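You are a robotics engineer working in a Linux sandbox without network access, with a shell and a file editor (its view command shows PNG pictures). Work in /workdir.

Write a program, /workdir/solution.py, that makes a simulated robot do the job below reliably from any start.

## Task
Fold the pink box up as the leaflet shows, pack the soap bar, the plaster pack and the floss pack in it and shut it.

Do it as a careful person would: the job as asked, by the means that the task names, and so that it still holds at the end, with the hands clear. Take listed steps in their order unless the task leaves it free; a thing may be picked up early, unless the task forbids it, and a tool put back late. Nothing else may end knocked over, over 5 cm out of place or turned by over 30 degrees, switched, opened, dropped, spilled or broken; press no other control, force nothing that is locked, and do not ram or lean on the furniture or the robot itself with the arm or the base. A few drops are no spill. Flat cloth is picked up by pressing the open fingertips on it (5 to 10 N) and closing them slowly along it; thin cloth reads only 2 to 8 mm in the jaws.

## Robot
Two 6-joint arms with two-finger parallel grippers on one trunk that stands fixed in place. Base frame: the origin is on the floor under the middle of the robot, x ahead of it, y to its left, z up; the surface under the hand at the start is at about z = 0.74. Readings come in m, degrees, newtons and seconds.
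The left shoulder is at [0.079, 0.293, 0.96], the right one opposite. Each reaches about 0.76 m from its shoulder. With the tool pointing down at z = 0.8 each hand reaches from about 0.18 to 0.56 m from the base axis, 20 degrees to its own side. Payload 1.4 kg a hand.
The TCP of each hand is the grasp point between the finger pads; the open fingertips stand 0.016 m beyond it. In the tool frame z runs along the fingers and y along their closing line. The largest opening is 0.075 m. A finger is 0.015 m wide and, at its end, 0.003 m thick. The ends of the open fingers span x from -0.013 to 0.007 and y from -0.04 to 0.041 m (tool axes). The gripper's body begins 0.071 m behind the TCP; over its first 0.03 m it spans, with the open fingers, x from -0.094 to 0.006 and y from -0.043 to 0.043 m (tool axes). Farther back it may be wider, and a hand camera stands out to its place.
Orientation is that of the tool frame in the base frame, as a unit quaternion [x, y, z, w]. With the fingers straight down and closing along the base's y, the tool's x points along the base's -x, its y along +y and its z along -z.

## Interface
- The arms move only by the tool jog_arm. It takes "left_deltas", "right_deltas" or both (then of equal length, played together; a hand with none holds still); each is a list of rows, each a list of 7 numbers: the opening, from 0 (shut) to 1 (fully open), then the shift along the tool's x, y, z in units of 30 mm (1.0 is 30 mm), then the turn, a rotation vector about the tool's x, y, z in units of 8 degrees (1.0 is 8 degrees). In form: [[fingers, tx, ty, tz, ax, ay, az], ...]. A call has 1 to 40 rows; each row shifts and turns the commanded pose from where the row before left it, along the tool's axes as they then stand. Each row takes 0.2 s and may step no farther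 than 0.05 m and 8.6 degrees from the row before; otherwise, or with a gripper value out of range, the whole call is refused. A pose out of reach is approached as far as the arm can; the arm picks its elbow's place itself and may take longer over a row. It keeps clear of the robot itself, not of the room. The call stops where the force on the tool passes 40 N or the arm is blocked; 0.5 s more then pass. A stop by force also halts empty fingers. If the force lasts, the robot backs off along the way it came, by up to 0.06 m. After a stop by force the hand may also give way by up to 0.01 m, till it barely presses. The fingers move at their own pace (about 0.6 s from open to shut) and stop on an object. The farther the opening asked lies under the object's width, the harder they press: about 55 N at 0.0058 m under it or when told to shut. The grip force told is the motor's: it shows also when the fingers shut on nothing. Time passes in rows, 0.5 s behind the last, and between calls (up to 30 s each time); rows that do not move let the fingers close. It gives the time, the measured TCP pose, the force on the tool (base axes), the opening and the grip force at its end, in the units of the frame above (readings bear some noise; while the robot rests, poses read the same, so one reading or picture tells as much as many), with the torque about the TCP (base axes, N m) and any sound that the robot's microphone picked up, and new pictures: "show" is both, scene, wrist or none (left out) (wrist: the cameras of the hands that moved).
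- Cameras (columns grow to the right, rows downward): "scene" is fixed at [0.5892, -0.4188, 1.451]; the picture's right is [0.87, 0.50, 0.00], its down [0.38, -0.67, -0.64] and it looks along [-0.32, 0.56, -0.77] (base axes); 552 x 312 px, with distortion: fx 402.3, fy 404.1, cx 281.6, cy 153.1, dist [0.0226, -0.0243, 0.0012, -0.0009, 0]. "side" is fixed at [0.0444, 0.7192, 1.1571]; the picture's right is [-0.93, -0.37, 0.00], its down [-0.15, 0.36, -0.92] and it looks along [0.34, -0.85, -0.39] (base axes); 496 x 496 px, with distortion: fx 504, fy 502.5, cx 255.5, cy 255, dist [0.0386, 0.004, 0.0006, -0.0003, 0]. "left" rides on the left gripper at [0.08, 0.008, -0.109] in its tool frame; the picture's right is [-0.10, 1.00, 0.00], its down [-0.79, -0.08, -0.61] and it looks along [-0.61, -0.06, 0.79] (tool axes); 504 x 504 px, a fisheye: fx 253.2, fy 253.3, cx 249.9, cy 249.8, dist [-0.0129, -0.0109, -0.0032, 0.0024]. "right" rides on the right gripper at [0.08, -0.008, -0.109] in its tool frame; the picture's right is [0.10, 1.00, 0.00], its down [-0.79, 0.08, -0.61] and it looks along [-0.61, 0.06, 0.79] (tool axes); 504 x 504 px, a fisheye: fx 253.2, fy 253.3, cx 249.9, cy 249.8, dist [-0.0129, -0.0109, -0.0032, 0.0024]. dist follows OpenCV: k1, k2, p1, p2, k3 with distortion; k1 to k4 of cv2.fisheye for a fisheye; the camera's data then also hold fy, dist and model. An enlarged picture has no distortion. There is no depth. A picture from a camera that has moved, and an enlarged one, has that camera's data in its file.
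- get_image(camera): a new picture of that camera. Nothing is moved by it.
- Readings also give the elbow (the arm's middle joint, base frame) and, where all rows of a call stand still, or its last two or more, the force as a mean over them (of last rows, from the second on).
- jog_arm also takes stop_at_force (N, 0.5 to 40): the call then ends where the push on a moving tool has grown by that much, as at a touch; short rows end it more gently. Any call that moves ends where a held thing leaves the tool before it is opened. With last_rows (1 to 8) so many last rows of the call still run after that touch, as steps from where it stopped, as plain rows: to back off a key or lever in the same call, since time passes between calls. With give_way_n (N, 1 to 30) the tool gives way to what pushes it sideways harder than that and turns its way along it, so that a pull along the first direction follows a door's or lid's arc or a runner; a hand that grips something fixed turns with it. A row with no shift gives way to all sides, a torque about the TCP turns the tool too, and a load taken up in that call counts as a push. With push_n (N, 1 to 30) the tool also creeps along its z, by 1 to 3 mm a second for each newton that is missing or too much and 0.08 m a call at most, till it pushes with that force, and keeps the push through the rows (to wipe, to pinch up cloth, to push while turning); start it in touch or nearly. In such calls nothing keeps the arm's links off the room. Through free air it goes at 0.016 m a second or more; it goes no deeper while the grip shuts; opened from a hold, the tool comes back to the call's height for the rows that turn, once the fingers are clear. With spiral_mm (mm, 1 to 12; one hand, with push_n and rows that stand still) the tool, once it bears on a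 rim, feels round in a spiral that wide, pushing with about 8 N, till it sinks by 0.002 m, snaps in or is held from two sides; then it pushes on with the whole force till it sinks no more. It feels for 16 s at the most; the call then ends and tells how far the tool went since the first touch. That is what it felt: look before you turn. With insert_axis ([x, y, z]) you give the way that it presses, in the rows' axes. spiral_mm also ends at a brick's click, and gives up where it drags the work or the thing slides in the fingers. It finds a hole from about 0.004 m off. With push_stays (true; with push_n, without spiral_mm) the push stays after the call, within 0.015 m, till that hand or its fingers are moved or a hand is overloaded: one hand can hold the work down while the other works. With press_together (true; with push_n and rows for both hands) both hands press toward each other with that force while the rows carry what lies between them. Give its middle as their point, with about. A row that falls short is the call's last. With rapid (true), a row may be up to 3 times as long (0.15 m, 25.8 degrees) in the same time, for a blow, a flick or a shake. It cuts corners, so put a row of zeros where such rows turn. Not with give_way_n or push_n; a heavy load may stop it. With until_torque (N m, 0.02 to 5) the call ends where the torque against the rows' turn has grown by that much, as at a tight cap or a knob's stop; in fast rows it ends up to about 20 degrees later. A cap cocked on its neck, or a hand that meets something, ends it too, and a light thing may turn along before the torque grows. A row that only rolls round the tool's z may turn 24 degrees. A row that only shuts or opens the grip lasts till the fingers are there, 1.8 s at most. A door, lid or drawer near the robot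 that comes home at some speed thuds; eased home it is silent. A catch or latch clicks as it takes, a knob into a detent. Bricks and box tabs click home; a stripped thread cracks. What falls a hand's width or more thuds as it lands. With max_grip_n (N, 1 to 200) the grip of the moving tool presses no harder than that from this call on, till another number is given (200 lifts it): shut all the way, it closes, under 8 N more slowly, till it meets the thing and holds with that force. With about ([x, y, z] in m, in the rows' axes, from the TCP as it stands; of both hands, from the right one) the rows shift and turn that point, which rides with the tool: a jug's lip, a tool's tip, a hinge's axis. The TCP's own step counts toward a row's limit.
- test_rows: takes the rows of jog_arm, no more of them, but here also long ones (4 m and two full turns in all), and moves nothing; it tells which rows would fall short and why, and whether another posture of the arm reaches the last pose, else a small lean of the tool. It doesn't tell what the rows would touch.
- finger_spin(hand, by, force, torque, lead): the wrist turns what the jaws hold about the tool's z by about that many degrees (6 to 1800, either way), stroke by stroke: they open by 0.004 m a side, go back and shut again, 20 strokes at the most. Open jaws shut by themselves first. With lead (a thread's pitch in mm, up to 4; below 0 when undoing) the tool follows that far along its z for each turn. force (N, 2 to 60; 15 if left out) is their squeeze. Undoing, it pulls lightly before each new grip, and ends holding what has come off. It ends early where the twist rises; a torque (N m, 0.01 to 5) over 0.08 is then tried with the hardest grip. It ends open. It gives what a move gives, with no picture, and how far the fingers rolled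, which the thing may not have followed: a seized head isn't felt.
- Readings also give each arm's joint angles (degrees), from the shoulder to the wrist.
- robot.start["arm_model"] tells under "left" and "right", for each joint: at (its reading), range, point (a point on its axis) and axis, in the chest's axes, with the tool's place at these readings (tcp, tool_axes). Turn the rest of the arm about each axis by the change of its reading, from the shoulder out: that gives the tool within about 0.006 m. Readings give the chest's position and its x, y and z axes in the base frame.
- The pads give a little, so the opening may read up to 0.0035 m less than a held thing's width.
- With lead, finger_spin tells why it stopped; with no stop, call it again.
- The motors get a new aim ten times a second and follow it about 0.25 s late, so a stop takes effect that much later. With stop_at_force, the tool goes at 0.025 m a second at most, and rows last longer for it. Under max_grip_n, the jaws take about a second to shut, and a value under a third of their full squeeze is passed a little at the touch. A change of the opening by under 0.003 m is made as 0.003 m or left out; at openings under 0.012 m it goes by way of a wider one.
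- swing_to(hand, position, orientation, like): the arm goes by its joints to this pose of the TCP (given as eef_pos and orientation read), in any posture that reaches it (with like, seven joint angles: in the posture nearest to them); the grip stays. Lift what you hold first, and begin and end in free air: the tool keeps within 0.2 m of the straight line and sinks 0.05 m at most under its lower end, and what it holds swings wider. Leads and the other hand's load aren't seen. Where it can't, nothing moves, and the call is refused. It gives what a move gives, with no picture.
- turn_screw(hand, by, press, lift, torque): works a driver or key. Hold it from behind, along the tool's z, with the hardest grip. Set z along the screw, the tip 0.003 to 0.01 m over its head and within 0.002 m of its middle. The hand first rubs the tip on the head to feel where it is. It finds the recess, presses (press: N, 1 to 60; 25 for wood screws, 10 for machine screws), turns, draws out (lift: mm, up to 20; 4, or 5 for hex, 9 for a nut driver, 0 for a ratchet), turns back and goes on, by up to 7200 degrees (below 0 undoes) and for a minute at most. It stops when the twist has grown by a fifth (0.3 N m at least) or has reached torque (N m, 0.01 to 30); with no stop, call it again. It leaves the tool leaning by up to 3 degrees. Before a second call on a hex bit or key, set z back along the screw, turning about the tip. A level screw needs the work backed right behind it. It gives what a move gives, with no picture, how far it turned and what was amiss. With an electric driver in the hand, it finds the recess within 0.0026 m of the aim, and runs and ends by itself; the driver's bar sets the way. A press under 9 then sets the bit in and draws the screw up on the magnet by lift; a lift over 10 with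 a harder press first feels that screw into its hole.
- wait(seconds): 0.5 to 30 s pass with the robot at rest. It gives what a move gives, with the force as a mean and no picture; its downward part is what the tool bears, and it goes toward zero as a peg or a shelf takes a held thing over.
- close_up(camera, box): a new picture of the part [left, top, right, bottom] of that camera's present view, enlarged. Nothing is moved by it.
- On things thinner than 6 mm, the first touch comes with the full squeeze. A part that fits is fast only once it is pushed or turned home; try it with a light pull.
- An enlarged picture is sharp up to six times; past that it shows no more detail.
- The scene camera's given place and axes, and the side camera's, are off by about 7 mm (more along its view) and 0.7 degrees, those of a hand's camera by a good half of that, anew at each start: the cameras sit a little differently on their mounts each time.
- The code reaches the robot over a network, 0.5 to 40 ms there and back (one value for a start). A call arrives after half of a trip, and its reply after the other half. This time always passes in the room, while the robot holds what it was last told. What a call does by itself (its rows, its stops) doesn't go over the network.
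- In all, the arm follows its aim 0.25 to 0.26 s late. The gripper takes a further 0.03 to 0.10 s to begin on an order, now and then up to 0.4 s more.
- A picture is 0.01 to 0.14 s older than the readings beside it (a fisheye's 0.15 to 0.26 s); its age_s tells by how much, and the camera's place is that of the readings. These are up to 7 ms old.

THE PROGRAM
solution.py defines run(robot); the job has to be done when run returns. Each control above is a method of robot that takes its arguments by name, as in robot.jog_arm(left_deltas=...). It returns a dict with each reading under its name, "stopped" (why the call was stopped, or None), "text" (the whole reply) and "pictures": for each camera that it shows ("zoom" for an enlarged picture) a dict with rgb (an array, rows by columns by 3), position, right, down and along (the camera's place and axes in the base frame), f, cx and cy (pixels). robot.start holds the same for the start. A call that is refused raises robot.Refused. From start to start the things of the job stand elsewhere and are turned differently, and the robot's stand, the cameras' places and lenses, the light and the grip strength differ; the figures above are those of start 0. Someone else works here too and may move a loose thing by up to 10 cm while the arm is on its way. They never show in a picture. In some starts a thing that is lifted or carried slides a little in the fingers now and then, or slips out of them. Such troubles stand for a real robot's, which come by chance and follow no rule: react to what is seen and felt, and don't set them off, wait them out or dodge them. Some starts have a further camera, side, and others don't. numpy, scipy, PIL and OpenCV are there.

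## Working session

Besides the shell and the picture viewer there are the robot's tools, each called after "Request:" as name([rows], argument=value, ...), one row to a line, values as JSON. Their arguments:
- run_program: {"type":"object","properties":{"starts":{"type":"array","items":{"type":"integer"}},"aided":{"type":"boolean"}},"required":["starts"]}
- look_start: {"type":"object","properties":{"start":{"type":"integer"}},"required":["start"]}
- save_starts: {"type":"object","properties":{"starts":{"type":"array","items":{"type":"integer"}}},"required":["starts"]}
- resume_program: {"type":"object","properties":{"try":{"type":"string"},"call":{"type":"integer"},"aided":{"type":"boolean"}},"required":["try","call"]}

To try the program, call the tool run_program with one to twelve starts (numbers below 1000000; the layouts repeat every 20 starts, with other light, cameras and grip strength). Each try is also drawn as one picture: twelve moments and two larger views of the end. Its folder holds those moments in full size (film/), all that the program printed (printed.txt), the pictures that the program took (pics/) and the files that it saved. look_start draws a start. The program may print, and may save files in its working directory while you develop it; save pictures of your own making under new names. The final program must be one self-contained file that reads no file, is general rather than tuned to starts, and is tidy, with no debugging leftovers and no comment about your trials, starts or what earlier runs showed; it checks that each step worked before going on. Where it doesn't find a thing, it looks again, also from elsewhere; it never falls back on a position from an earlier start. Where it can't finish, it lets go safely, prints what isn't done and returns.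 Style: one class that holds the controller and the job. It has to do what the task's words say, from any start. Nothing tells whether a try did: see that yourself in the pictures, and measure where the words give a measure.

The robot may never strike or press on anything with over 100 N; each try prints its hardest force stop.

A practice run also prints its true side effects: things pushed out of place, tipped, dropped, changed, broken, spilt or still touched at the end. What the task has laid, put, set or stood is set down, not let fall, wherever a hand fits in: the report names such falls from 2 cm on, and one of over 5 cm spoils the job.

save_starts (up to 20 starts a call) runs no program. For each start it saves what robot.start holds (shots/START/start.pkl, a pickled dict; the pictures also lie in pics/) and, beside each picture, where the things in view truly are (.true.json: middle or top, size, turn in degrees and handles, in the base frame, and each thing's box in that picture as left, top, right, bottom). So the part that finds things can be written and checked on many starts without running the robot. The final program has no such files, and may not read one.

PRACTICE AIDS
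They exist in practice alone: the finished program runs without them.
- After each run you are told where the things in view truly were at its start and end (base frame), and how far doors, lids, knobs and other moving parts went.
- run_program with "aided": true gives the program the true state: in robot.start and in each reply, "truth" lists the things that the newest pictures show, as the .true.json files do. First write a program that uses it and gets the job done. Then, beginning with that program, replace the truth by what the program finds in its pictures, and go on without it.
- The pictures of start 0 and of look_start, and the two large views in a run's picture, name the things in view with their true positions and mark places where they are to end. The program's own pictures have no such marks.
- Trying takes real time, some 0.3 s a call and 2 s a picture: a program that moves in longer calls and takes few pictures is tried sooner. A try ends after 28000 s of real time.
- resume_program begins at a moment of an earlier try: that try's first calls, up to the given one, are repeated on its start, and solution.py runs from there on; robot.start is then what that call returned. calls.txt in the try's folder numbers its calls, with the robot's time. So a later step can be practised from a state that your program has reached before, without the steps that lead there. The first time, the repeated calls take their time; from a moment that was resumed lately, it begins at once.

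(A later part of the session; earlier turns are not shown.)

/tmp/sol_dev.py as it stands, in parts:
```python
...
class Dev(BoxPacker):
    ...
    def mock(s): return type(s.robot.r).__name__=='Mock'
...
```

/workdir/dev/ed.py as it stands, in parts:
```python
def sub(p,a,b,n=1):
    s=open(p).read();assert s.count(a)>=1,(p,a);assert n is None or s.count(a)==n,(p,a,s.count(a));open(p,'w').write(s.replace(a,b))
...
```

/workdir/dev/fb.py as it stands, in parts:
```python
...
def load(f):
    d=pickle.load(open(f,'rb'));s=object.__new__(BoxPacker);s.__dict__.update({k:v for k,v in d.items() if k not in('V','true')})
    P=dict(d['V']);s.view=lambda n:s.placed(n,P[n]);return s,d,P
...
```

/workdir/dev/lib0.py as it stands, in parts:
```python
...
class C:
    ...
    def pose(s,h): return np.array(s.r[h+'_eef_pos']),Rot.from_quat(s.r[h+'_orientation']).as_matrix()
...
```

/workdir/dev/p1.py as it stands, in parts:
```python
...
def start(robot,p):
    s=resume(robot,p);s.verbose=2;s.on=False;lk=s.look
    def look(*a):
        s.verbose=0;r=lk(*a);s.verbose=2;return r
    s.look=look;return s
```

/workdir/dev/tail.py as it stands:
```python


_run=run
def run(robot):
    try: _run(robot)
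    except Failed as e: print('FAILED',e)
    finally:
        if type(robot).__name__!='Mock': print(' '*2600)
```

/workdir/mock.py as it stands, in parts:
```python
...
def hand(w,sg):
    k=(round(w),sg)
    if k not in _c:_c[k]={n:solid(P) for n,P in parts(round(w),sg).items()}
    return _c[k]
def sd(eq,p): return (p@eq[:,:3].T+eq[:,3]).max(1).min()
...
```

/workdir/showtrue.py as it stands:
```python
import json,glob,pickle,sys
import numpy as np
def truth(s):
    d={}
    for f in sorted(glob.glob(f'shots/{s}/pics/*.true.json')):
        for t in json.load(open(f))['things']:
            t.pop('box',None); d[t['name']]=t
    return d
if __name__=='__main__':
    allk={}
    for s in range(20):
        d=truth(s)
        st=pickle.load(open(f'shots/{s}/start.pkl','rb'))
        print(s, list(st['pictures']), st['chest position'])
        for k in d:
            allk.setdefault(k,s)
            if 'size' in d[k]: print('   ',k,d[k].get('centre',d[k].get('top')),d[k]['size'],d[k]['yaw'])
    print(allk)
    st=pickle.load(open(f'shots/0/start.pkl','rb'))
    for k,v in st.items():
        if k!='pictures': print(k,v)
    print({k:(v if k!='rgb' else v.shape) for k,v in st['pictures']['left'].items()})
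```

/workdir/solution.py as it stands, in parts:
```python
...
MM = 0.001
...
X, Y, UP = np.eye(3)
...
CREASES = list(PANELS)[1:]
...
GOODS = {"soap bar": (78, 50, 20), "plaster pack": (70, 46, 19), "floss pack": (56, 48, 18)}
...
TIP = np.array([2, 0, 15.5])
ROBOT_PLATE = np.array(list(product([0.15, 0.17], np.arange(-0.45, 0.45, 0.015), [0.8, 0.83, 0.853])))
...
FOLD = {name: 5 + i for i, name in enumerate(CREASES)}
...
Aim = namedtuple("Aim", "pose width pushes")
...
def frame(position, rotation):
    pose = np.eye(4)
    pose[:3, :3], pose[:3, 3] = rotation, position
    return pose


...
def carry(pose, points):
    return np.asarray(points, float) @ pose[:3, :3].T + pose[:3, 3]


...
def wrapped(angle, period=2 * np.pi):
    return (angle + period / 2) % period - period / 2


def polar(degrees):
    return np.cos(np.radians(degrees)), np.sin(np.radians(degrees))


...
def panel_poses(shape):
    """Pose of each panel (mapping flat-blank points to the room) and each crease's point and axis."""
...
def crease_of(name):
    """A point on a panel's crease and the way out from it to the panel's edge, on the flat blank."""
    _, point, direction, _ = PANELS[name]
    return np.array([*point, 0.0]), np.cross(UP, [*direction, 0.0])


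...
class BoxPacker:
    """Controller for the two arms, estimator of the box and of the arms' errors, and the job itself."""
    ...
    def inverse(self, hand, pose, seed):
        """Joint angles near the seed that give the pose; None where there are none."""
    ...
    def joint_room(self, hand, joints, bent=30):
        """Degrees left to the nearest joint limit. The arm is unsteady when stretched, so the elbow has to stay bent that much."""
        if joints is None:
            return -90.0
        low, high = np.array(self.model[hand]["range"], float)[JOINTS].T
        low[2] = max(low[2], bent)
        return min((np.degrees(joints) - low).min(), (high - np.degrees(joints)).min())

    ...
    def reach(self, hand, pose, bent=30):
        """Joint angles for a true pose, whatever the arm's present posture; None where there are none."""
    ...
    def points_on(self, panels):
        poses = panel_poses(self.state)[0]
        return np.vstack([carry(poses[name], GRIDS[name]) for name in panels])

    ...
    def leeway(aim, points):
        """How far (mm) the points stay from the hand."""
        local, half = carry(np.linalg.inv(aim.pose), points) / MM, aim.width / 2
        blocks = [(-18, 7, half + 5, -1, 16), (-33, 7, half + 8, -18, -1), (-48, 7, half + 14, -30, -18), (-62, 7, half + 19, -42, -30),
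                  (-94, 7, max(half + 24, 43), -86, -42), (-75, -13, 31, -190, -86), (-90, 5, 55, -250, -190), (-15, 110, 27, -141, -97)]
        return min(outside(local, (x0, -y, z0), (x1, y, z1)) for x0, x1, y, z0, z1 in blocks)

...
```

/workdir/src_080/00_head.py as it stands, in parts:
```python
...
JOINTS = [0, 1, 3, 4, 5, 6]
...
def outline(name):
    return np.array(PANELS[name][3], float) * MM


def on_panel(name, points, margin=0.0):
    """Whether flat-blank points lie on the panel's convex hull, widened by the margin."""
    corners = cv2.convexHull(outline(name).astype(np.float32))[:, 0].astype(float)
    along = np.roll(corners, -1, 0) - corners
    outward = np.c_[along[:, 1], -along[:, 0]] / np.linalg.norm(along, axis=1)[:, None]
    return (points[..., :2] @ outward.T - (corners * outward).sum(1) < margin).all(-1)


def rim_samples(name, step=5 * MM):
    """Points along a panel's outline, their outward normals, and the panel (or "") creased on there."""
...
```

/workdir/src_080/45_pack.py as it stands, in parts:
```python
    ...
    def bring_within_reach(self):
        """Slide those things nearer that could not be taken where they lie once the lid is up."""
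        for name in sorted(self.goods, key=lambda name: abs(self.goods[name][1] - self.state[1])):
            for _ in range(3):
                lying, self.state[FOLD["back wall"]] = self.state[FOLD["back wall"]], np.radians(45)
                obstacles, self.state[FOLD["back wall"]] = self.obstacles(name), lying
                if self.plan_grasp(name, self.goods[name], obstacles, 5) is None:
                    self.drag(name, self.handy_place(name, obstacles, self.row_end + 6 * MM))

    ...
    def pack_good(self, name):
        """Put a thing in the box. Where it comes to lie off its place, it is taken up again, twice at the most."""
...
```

View /workdir/start0/pics/000_side.png

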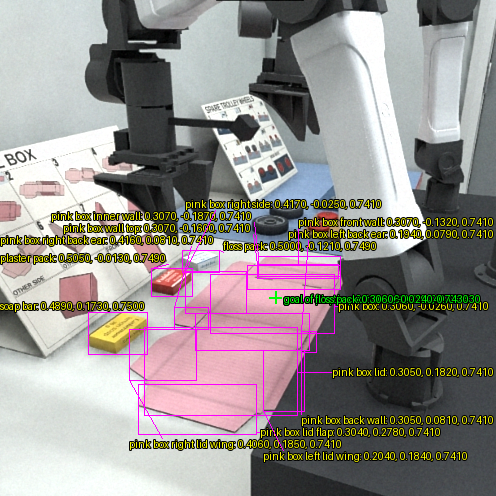

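```bash
cd /workdir
sed -i 's/        for name in sorted(self.goods, key=lambda name: abs(self.goods\[name\]\[1\] - self.state\[1\])):\n            self.pack_good/XX/' src/45_pack.py
python3 - <<'EOF'
exec(open('/workdir/dev/ed.py').read())
sub(P,'''        for name in sorted(self.goods, key=lambda name: abs(self.goods[name][1] - self.state[1])):
            self.pack_good(name)''','''        for name in GOODS:
            if name in self.goods:
                self.pack_good(name)''')
EOF
rm -rf src_080; cp -r src src_080; ./mk.sh; cp solution.py /tmp/sol80.py
cat > dev/air.py <<'EOF'
import sys,pickle,numpy as np
sys.path.insert(0,'/tmp')
from sol80 import *
np.set_printoptions(precision=0,suppress=True,linewidth=220)
class R:pass
def make(x=.35,y=-.04,yaw=0):
    r=R();r.start=pickle.load(open('/workdir/shots/0/start.pkl','rb'));s=BoxPacker(r)
    s.state[:5]=x,y,.74,np.radians(yaw),1
    for n in CREASES:s.state[FOLD[n]]=np.radians(0 if n in('back wall','lid','flap') or 'wing' in n else 90)
    return s
def grip(s,name,pt,psi,flip):
    hinge,out=crease_of(name);along=Y if 'wing' in name else X
    c,sn=polar(psi);z=-(c*along+sn*out);y=flip*UP;ax=np.c_[np.cross(y,z),y,z]
    return panel_poses(s.state)[0][name]@frame((np.array(pt)-ax@TIP)*MM,ax)
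def best_q(s,hand,pose):
    q=s.reach(hand,pose,-99) if False else None
    foot=s.foot(hand);b=np.arctan2(pose[1,3]-foot[1],pose[0,3]-foot[0]);side=1 if hand=='right' else -1
    out=[]
    for j6 in(-1.5,0,1.5):
        q=s.inverse(hand,pose,[side*b,.6,1.6,.6,1.6,j6])
        if q is not None:q[5]=wrapped(q[5]);out.append(q)
    return max(out,key=lambda q:s.joint_room(hand,q)) if out else None
def margins(s,hand,name,pose):
    q=best_q(s,hand,pose);a=Aim(pose,3,())
    pts=s.points_on([n for n in CREASES if n!=name])
    low=min(carry(pose,np.array(list(product(xs,ys,zs)))*MM)[:,2].min() for xs,ys,zs in(((-94,7),(-43,43),(-86,-42)),((73,110),(-27,27),(-141,-97)),((-90,5),(-55,55),(-250,-190))))
    return s.joint_room(hand,q),s.leeway(a,pts)-1.5,min(s.leeway(a,ROBOT_PLATE),(low-.74)/MM),q
if __name__=='__main__':
    s=make()
    for name,sg in(('far wing',1),('near wing',-1)):
        for psi in(-15,0,15,30,45,60,90):
            for flip in(1,-1):
                o=''
                for b in(42,65,88):
                    s.state[FOLD['back wall']]=np.radians(b);o+=' |'
                    for w in range(0,157,13):
                        s.state[FOLD[name]]=np.radians(w);j,l,p,q=margins(s,'left',name,grip(s,name,(sg*108,245,0),psi,flip))
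                        o+='j' if j<4 else 'p' if p<8 else 'l' if l<0 else '#'
                s.state[FOLD[name]]=0
                print(name,'psi %3d flip %2d'%(psi,flip),o)
EOF
python3 dev/air.py
```

```text
far wing psi -15 flip  1  |jjjjjjlllllll |jjjjjjjllllll |jjjjjjjjllljj
far wing psi -15 flip -1  |#######lljjjj |#######lllljj |#######lllllj
far wing psi   0 flip  1  |jjjjjllllllll |jjjjjjjllllll |jjjjjjjjlllll
far wing psi   0 flip -1  |#########ljjj |#########lljj |jjjjjjjj#lllj
far wing psi  15 flip  1  |jjjjjllllllll |jjjjjjjllllll |jjjjjjjjjllll
far wing psi  15 flip -1  |jj#########jj |jjjjj######lj |jjjjjjjjjj#ll
far wing psi  30 flip  1  |jjjjjjlllllll |jjjjjjjjlllll |jjjjjjjjjjlll
far wing psi  30 flip -1  |jjjjj######lj |jjjjjjj####ll |jjjjjjjjjj#ll
far wing psi  45 flip  1  |jjjjjj####lll |jjjjjjjj##lll |jjjjjjjjjjlll
far wing psi  45 flip -1  |jjjjjj######l |jjjjjjjj####l |jjjjjjjjjj##l
far wing psi  60 flip  1  |jjjjjjj####ll |jjjjjjjjj##ll |jjjjjjjjjjjll
far wing psi  60 flip -1  |jjjjjjj#####l |jjjjjjjjj###l |jjjjjjjjjjj#l
far wing psi  90 flip  1  |jjjjjjjjjj##l |jjjjjjjjjjj#l |jjjjjjjjjjjjj
far wing psi  90 flip -1  |jjjjjjjj####p |jjjjjjjjjj#pj |jjjjjjjjjjjjj
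near wing psi -15 flip  1  |jjjjjj#llllll |jjj####llllll |jj#####llllll
near wing psi -15 flip -1  |lllllllllljjj |lllllllljjjjj |lllllljjjjjjj
near wing psi   0 flip  1  |jjjj#####llll |jj#######llll |j########llll
near wing psi   0 flip -1  |lllllllllljjj |llllllljjjjjj |lllllljjjjjjj
near wing psi  15 flip  1  |jj#########ll |j##########ll |########jjjjj
near wing psi  15 flip -1  |llllllllljjjj |llllllljjjjjj |llllljjjjjjjj
near wing psi  30 flip  1  |jjj########ll |###########ll |#####jjjjjjjj
near wing psi  30 flip -1  |j####lllljjjj |#####ljjjjjjj |####jjjjjjjjj
near wing psi  45 flip  1  |jjj#########j |########jjjjj |####jjjjjjjjj
near wing psi  45 flip -1  |jjj####jjjjjj |####jjjjjjjjj |###jjjjjjjjjj
near wing psi  60 flip  1  |jjpp######jjj |pppp##jjjjjjj |pppjjjjjjjjjj
near wing psi  60 flip -1  |jjj##jjjjjjjj |###jjjjjjjjjj |##jjjjjjjjjjj
near wing psi  90 flip  1  |jppppp#jjjjjj |jppjjjjjjjjjj |jjjjjjjjjjjjj
near wing psi  90 flip -1  |jjjjjjjjjjjjj |jjjjjjjjjjjjj |jjjjjjjjjjjjj
```

```bash
cd /workdir; cat > dev/air2.py <<'EOF'
import sys;sys.path.insert(0,'/workdir/dev');sys.path.insert(0,'/workdir')
from air import *
import mock
def dense(k):
    o=outline(k);g=np.stack(np.meshgrid(*[np.arange(o[:,i].min(),o[:,i].max()+1e-4,.003) for i in(0,1)],[0]),-1).reshape(-1,3);return np.vstack([g[on_panel(k,g,1e-4)],rim_samples(k,.002)[0]])
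D={k:dense(k) for k in('lid','flap','back wall')}
def room(s,pose,w=3,sg=1):
    P=panel_poses(s.state)[0];p=carry(np.linalg.inv(pose),np.vstack([carry(P[k],D[k]) for k in D]))*1000
    return min((mock.sd(eq,p)-1.5,n) for n,(_,eq) in mock.hand(w,sg).items())
if __name__=='__main__':
    s=make();s.state[FOLD['back wall']]=np.radians(42)
    for psi in(0,15,30,40,50,60,75):
        o='psi %2d'%psi
        for rho,y in((26,245),(22,250),(26,252),(30,245)):
            r=[]
            for w in np.arange(120,170,2):
                s.state[FOLD['far wing']]=np.radians(w);d,n=room(s,grip(s,'far wing',(82.2+rho,y,0),psi,-1))
                if d<0:break
            o+='  (%d,%d): %d %s'%(rho,y,w-1,n)
        print(o)
    for yaw in(-20,0,20):
      s=make(.36,-.04,yaw)
      for name,sg,flip in(('far wing',1,-1),('near wing',-1,1)):
        for psi in(0,15,30,45,60):
            o=''
            for b in(25,42,60,80):
                s.state[FOLD['back wall']]=np.radians(b);o+=' |'
                for w in range(0,157,13):
                    s.state[FOLD[name]]=np.radians(w);j,l,p,q=margins(s,'left',name,grip(s,name,(sg*108,245,0),psi,flip))
                    o+='j' if j<4 else 'p' if p<8 else str(min(9,int(j/4)))
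            s.state[FOLD[name]]=0
            print(yaw,name[:4],'psi %2d'%psi,o)
EOF
python3 dev/air2.py
```

```text
psi  0  (26,245): 119 body  (22,250): 121 root-1  (26,252): 127 root-1  (30,245): 119 body
psi 15  (26,245): 133 body  (22,250): 133 body  (26,252): 139 body  (30,245): 135 body
psi 30  (26,245): 143 body  (22,250): 141 body  (26,252): 143 body  (30,245): 145 body
psi 40  (26,245): 149 body  (22,250): 147 body  (26,252): 147 body  (30,245): 151 body
psi 50  (26,245): 151 body  (22,250): 151 body  (26,252): 151 body  (30,245): 153 body
psi 60  (26,245): 155 body  (22,250): 153 body  (26,252): 155 body  (30,245): 155 body
psi 75  (26,245): 157 body  (22,250): 155 body  (26,252): 157 body  (30,245): 157 body
-20 far  psi  0  |jjjjjjjjjjjjj |jjjjjjjjjjjjj |jjjjjjj13jjjj |jjjjjjjjj21jj
-20 far  psi 15  |jjjjjjjjjjjjj |jjjjjjj23jjjj |jjjjjjj143jjj |jjjjjjjjj32jj
-20 far  psi 30  |jjjjjjj32jjjj |jjjjjjj352jjj |jjjjjjjj541jj |jjjjjjjjj43jj
-20 far  psi 45  |jjjjjjj4421jj |jjjjjjj2641jj |jjjjjjjj463jj |jjjjjjjjj44jj
-20 far  psi 60  |jjjjjjj56431j |jjjjjjj2853jj |jjjjjjjj474jj |jjjjjjjjj45jj
-20 near psi  0  |jjjjjjjjj1jjj |jjjjjjj255554 |jjjjj15777666 |jjjj476666555
-20 near psi 15  |jjjjjjjj22jjj |jjjjjj256431j |jjjj147754321 |jjj26754321jj
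-20 near psi 30  |jjjjjj1352jjj |jjjjj358531jj |jjjj478642jjj |jjj48642jjjjj
-20 near psi 45  |jjjjj24662jjj |jjjj368741jjj |jjj369742jjjj |jj26952jjjjjj
-20 near psi 60  |jjjj357862jjj |jjj258973jjjj |jj159963jjjjj |jj3883jjjjjjj
0 far  psi  0  |555555541jjjj |8888999962jjj |66666778863jj |jjjjj1234453j
0 far  psi 15  |jjj1368752jjj |jjj13579852jj |jjjjj2467852j |jjjjjjjj13641
0 far  psi 30  |jjjjj3797642j |jjjjj1489752j |jjjjjjj36974j |jjjjjjjjj2562
0 far  psi 45  |jjjjj15998642 |jjjjjj2699742 |jjjjjjjj48952 |jjjjjjjjjj573
0 far  psi 60  |jjjjjj3899852 |jjjjjjj389963 |jjjjjjjj16973 |jjjjjjjjjj383
0 near psi  0  |jjjjjjj355566 |jjjj257899999 |jj14799999999 |j158887777777
0 near psi 15  |jjjjj36799886 |jjj3568999988 |j148999987766 |j478764332222
0 near psi 30  |jjjj136899753 |jjj3579997643 |j368998653321 |2697531jjjjjj
0 near psi 45  |jjjj14799752j |jjj369986421j |j36997531jjjj |48963jjjjjjjj
0 near psi 60  |jjjjp589852jj |jjpp898641jjj |jppp742jjjjjj |ppppjjjjjjjjj
20 far  psi  0  |556666666541j |999999999874j |9999999999963 |6555455566775
20 far  psi 15  |567789986421j |9999999999753 |7666667899985 |1jjjjjjj13577
20 far  psi 30  |12469999853jj |2334679999863 |1jjjj13469997 |jjjjjjjjjj369
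20 far  psi 45  |jjj258999741j |jjjj135799974 |jjjjjjjj36999 |jjjjjjjjjjj48
20 far  psi 60  |jjjj147999641 |jjjjjj1479996 |jjjjjjjjj2699 |jjjjjjjjjjj16
20 near psi  0  |jjjjjjjjjjjjj |jjj11p33p4444 |5678999999999 |6988888777888
20 near psi 15  |jjjjjjjjppppp |jjp3456677888 |5789999999999 |8876543322344
20 near psi 30  |jjjjjp23ppppp |jpp5789999999 |6899987665566 |97531jjjjjjjj
20 near psi 45  |pppppp5789998 |ppp9999987766 |8997543211112 |852jjjjjjjjjj
20 near psi 60  |pppppp9999764 |ppp9876543321 |p7531jjjjjjjj |ppjjjjjjjjjjj
```

```bash
cd /workdir; cat > dev/air3.py <<'EOF'
import sys;sys.path.insert(0,'/workdir/dev');sys.path.insert(0,'/workdir')
from air import *
from functools import lru_cache
def study(site):
    s=make(*site)
    @lru_cache(None)
    def m(name,psi,b,w):
        sg=1 if name[0]=='f' else -1
        s.state[FOLD['back wall']]=np.radians(b);s.state[FOLD[name]]=np.radians(w)
        pose=grip(s,name,(sg*108,245,0),psi,-sg);s.state[FOLD[name]]=0
        q=best_q(s,'left',pose);p=s.leeway(Aim(pose,30,()),ROBOT_PLATE)
        if q is None:return -90,'-'
        lo,hi=np.array(s.model['left']['range'],float)[JOINTS].T;lo[2]=30;d=np.minimum(np.degrees(q)-lo,hi-np.degrees(q))
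        return (d.min(),'J%d'%(d.argmin()+1)) if p-8>d.min() else (p-8,'pl')
    o='%s'%(site,)
    for name in('far wing','near wing'):
        for psis,ws in(((0,10,20),(10,45,80,115)),((45,55),(80,105,130,154))):
            r=max(((min(m(name,p,int(b0+(b1-b0)*k/3),w) for k,w in enumerate(ws)),p,b0,b1) for p in psis for b0 in(30,45,60,75) for b1 in(30,45,60,75)),key=lambda t:min(t[0][0],20)-.03*(abs(t[2]-42)+abs(t[3]-42)))
            o+='  %s%.0f%s(%d %d>%d)'%(name[0],*r[0],*r[1:])
    return o
if __name__=='__main__':
    from multiprocessing import Pool
    for o in Pool(2).imap(study,[(x,y,a) for x in(.34,.40) for y in(-.11,-.07,-.03) for a in(-5,0,5,10)]):print(o,flush=True)
EOF
time python3 dev/air3.py
```

```text
(0.34, -0.11, -5)  f25J6(0 45>45)  f17J6(45 30>30)  n15J6(20 75>45)  n0J4(45 45>30)
(0.34, -0.11, 0)  f32J6(0 45>45)  f21J6(45 30>45)  n24J6(20 75>45)  n9J4(45 45>30)
(0.34, -0.11, 5)  f39J6(0 45>45)  f28J6(45 30>45)  n20J6(0 75>45)  n17J4(45 45>30)
(0.34, -0.11, 10)  f47J5(0 45>45)  f33J3(45 30>45)  n23pl(10 75>45)  n24pl(45 45>30)
(0.34, -0.07, -5)  f28J6(0 45>60)  f14J4(55 30>30)  n12J6(20 75>45)  n-0J4(45 45>30)
(0.34, -0.07, 0)  f24J6(0 45>45)  f21J6(45 30>75)  n22J6(20 75>45)  n7J4(45 45>30)
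(0.34, -0.07, 5)  f31J6(0 45>45)  f23J6(45 30>45)  n23pl(10 75>45)  n14J4(45 45>30)
(0.34, -0.07, 10)  f39J6(0 45>45)  f25J3(45 30>45)  n25pl(10 75>45)  n22J4(45 45>30)
(0.34, -0.03, -5)  f22J6(0 45>60)  f11J6(55 30>30)  n8J6(20 75>45)  n-1J4(45 45>30)
(0.34, -0.03, 0)  f28J6(0 45>60)  f19J6(55 30>75)  n18J6(20 75>45)  n5J4(45 45>30)
(0.34, -0.03, 5)  f22J6(0 45>45)  f20J3(55 30>45)  n20J6(10 75>45)  n11J4(45 45>30)
(0.34, -0.03, 10)  f29J6(0 45>45)  f20J3(55 30>45)  n24pl(10 75>45)  n18J4(45 45>30)
(0.4, -0.11, -5)  f5J3(0 30>45)  f-90-(45 45>45)  n4J6(20 75>45)  n-18J4(45 45>30)
(0.4, -0.11, 0)  f27J3(0 45>45)  f10J4(45 30>45)  n13J6(20 75>45)  n-6J4(45 45>30)
(0.4, -0.11, 5)  f35J6(0 45>45)  f19J4(45 30>45)  n21J6(20 75>45)  n4J4(45 45>30)
(0.4, -0.11, 10)  f42J6(0 45>45)  f25J4(45 30>45)  n21J6(10 60>45)  n14J4(45 45>30)
(0.4, -0.07, -5)  f-3J3(0 45>45)  f3J4(45 30>45)  n0J6(20 75>45)  n-17J4(45 45>30)
(0.4, -0.07, 0)  f21J6(0 45>45)  f13J4(45 30>30)  n9J6(20 75>45)  n-6J4(45 45>30)
(0.4, -0.07, 5)  f28J6(0 45>45)  f19J6(45 30>30)  n18J6(20 75>45)  n3J4(45 45>30)
(0.4, -0.07, 10)  f35J6(0 45>45)  f23J6(45 30>45)  n22pl(20 60>45)  n11J4(45 45>30)
(0.4, -0.03, -5)  f-7J3(0 45>45)  f3J6(45 30>30)  n-5J6(20 75>45)  n-17J4(45 45>30)
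(0.4, -0.03, 0)  f21J4(0 45>60)  f8J4(55 30>45)  n4J6(20 75>45)  n-8J4(45 45>30)
(0.4, -0.03, 5)  f20J6(0 45>45)  f15J6(45 30>75)  n14J6(20 75>45)  n0J4(45 45>30)
(0.4, -0.03, 10)  f27J6(0 45>45)  f22J6(45 30>75)  n23J6(20 75>45)  n8J4(45 45>30)
real	0m30.726s
user	1m0.526s
sys	0m0.092s
```

```bash
cd /workdir && ls && cat mk.sh && wc -l src/* && diff -rq src src_080; ls runs | tail -5
```

```text
cal1.pkl
cal1.py
cal2.py
dev
geo0.py
handfit.py
l2.sh
last.sh
lg.sh
mk.sh
mk20.sh
mock.py
mont.py
near.sh
pics
rect.py
runs
shots
showtrue.py
solution.py
src
src_049
src_051
src_055
src_058
src_064
src_067
src_068
src_077
src_078
src_080
src_old
start0
tips.py
tips2.py
tri.py
#!/bin/bash
cd /workdir
if [ -n "$1" ]; then cat src/*.py dev/harness.py "$@" dev/tail.py > solution.py; else cat src/*.py > solution.py; fi
python3 -c "import solution"
  407 src/00_head.py
  319 src/10_arm.py
  201 src/20_see.py
  243 src/25_find.py
  350 src/30_fold.py
  133 src/40_lid.py
  143 src/45_pack.py
   58 src/50_job.py
 1854 total
078_start96
078_start98
078_start99
079_start90
080_start84
```

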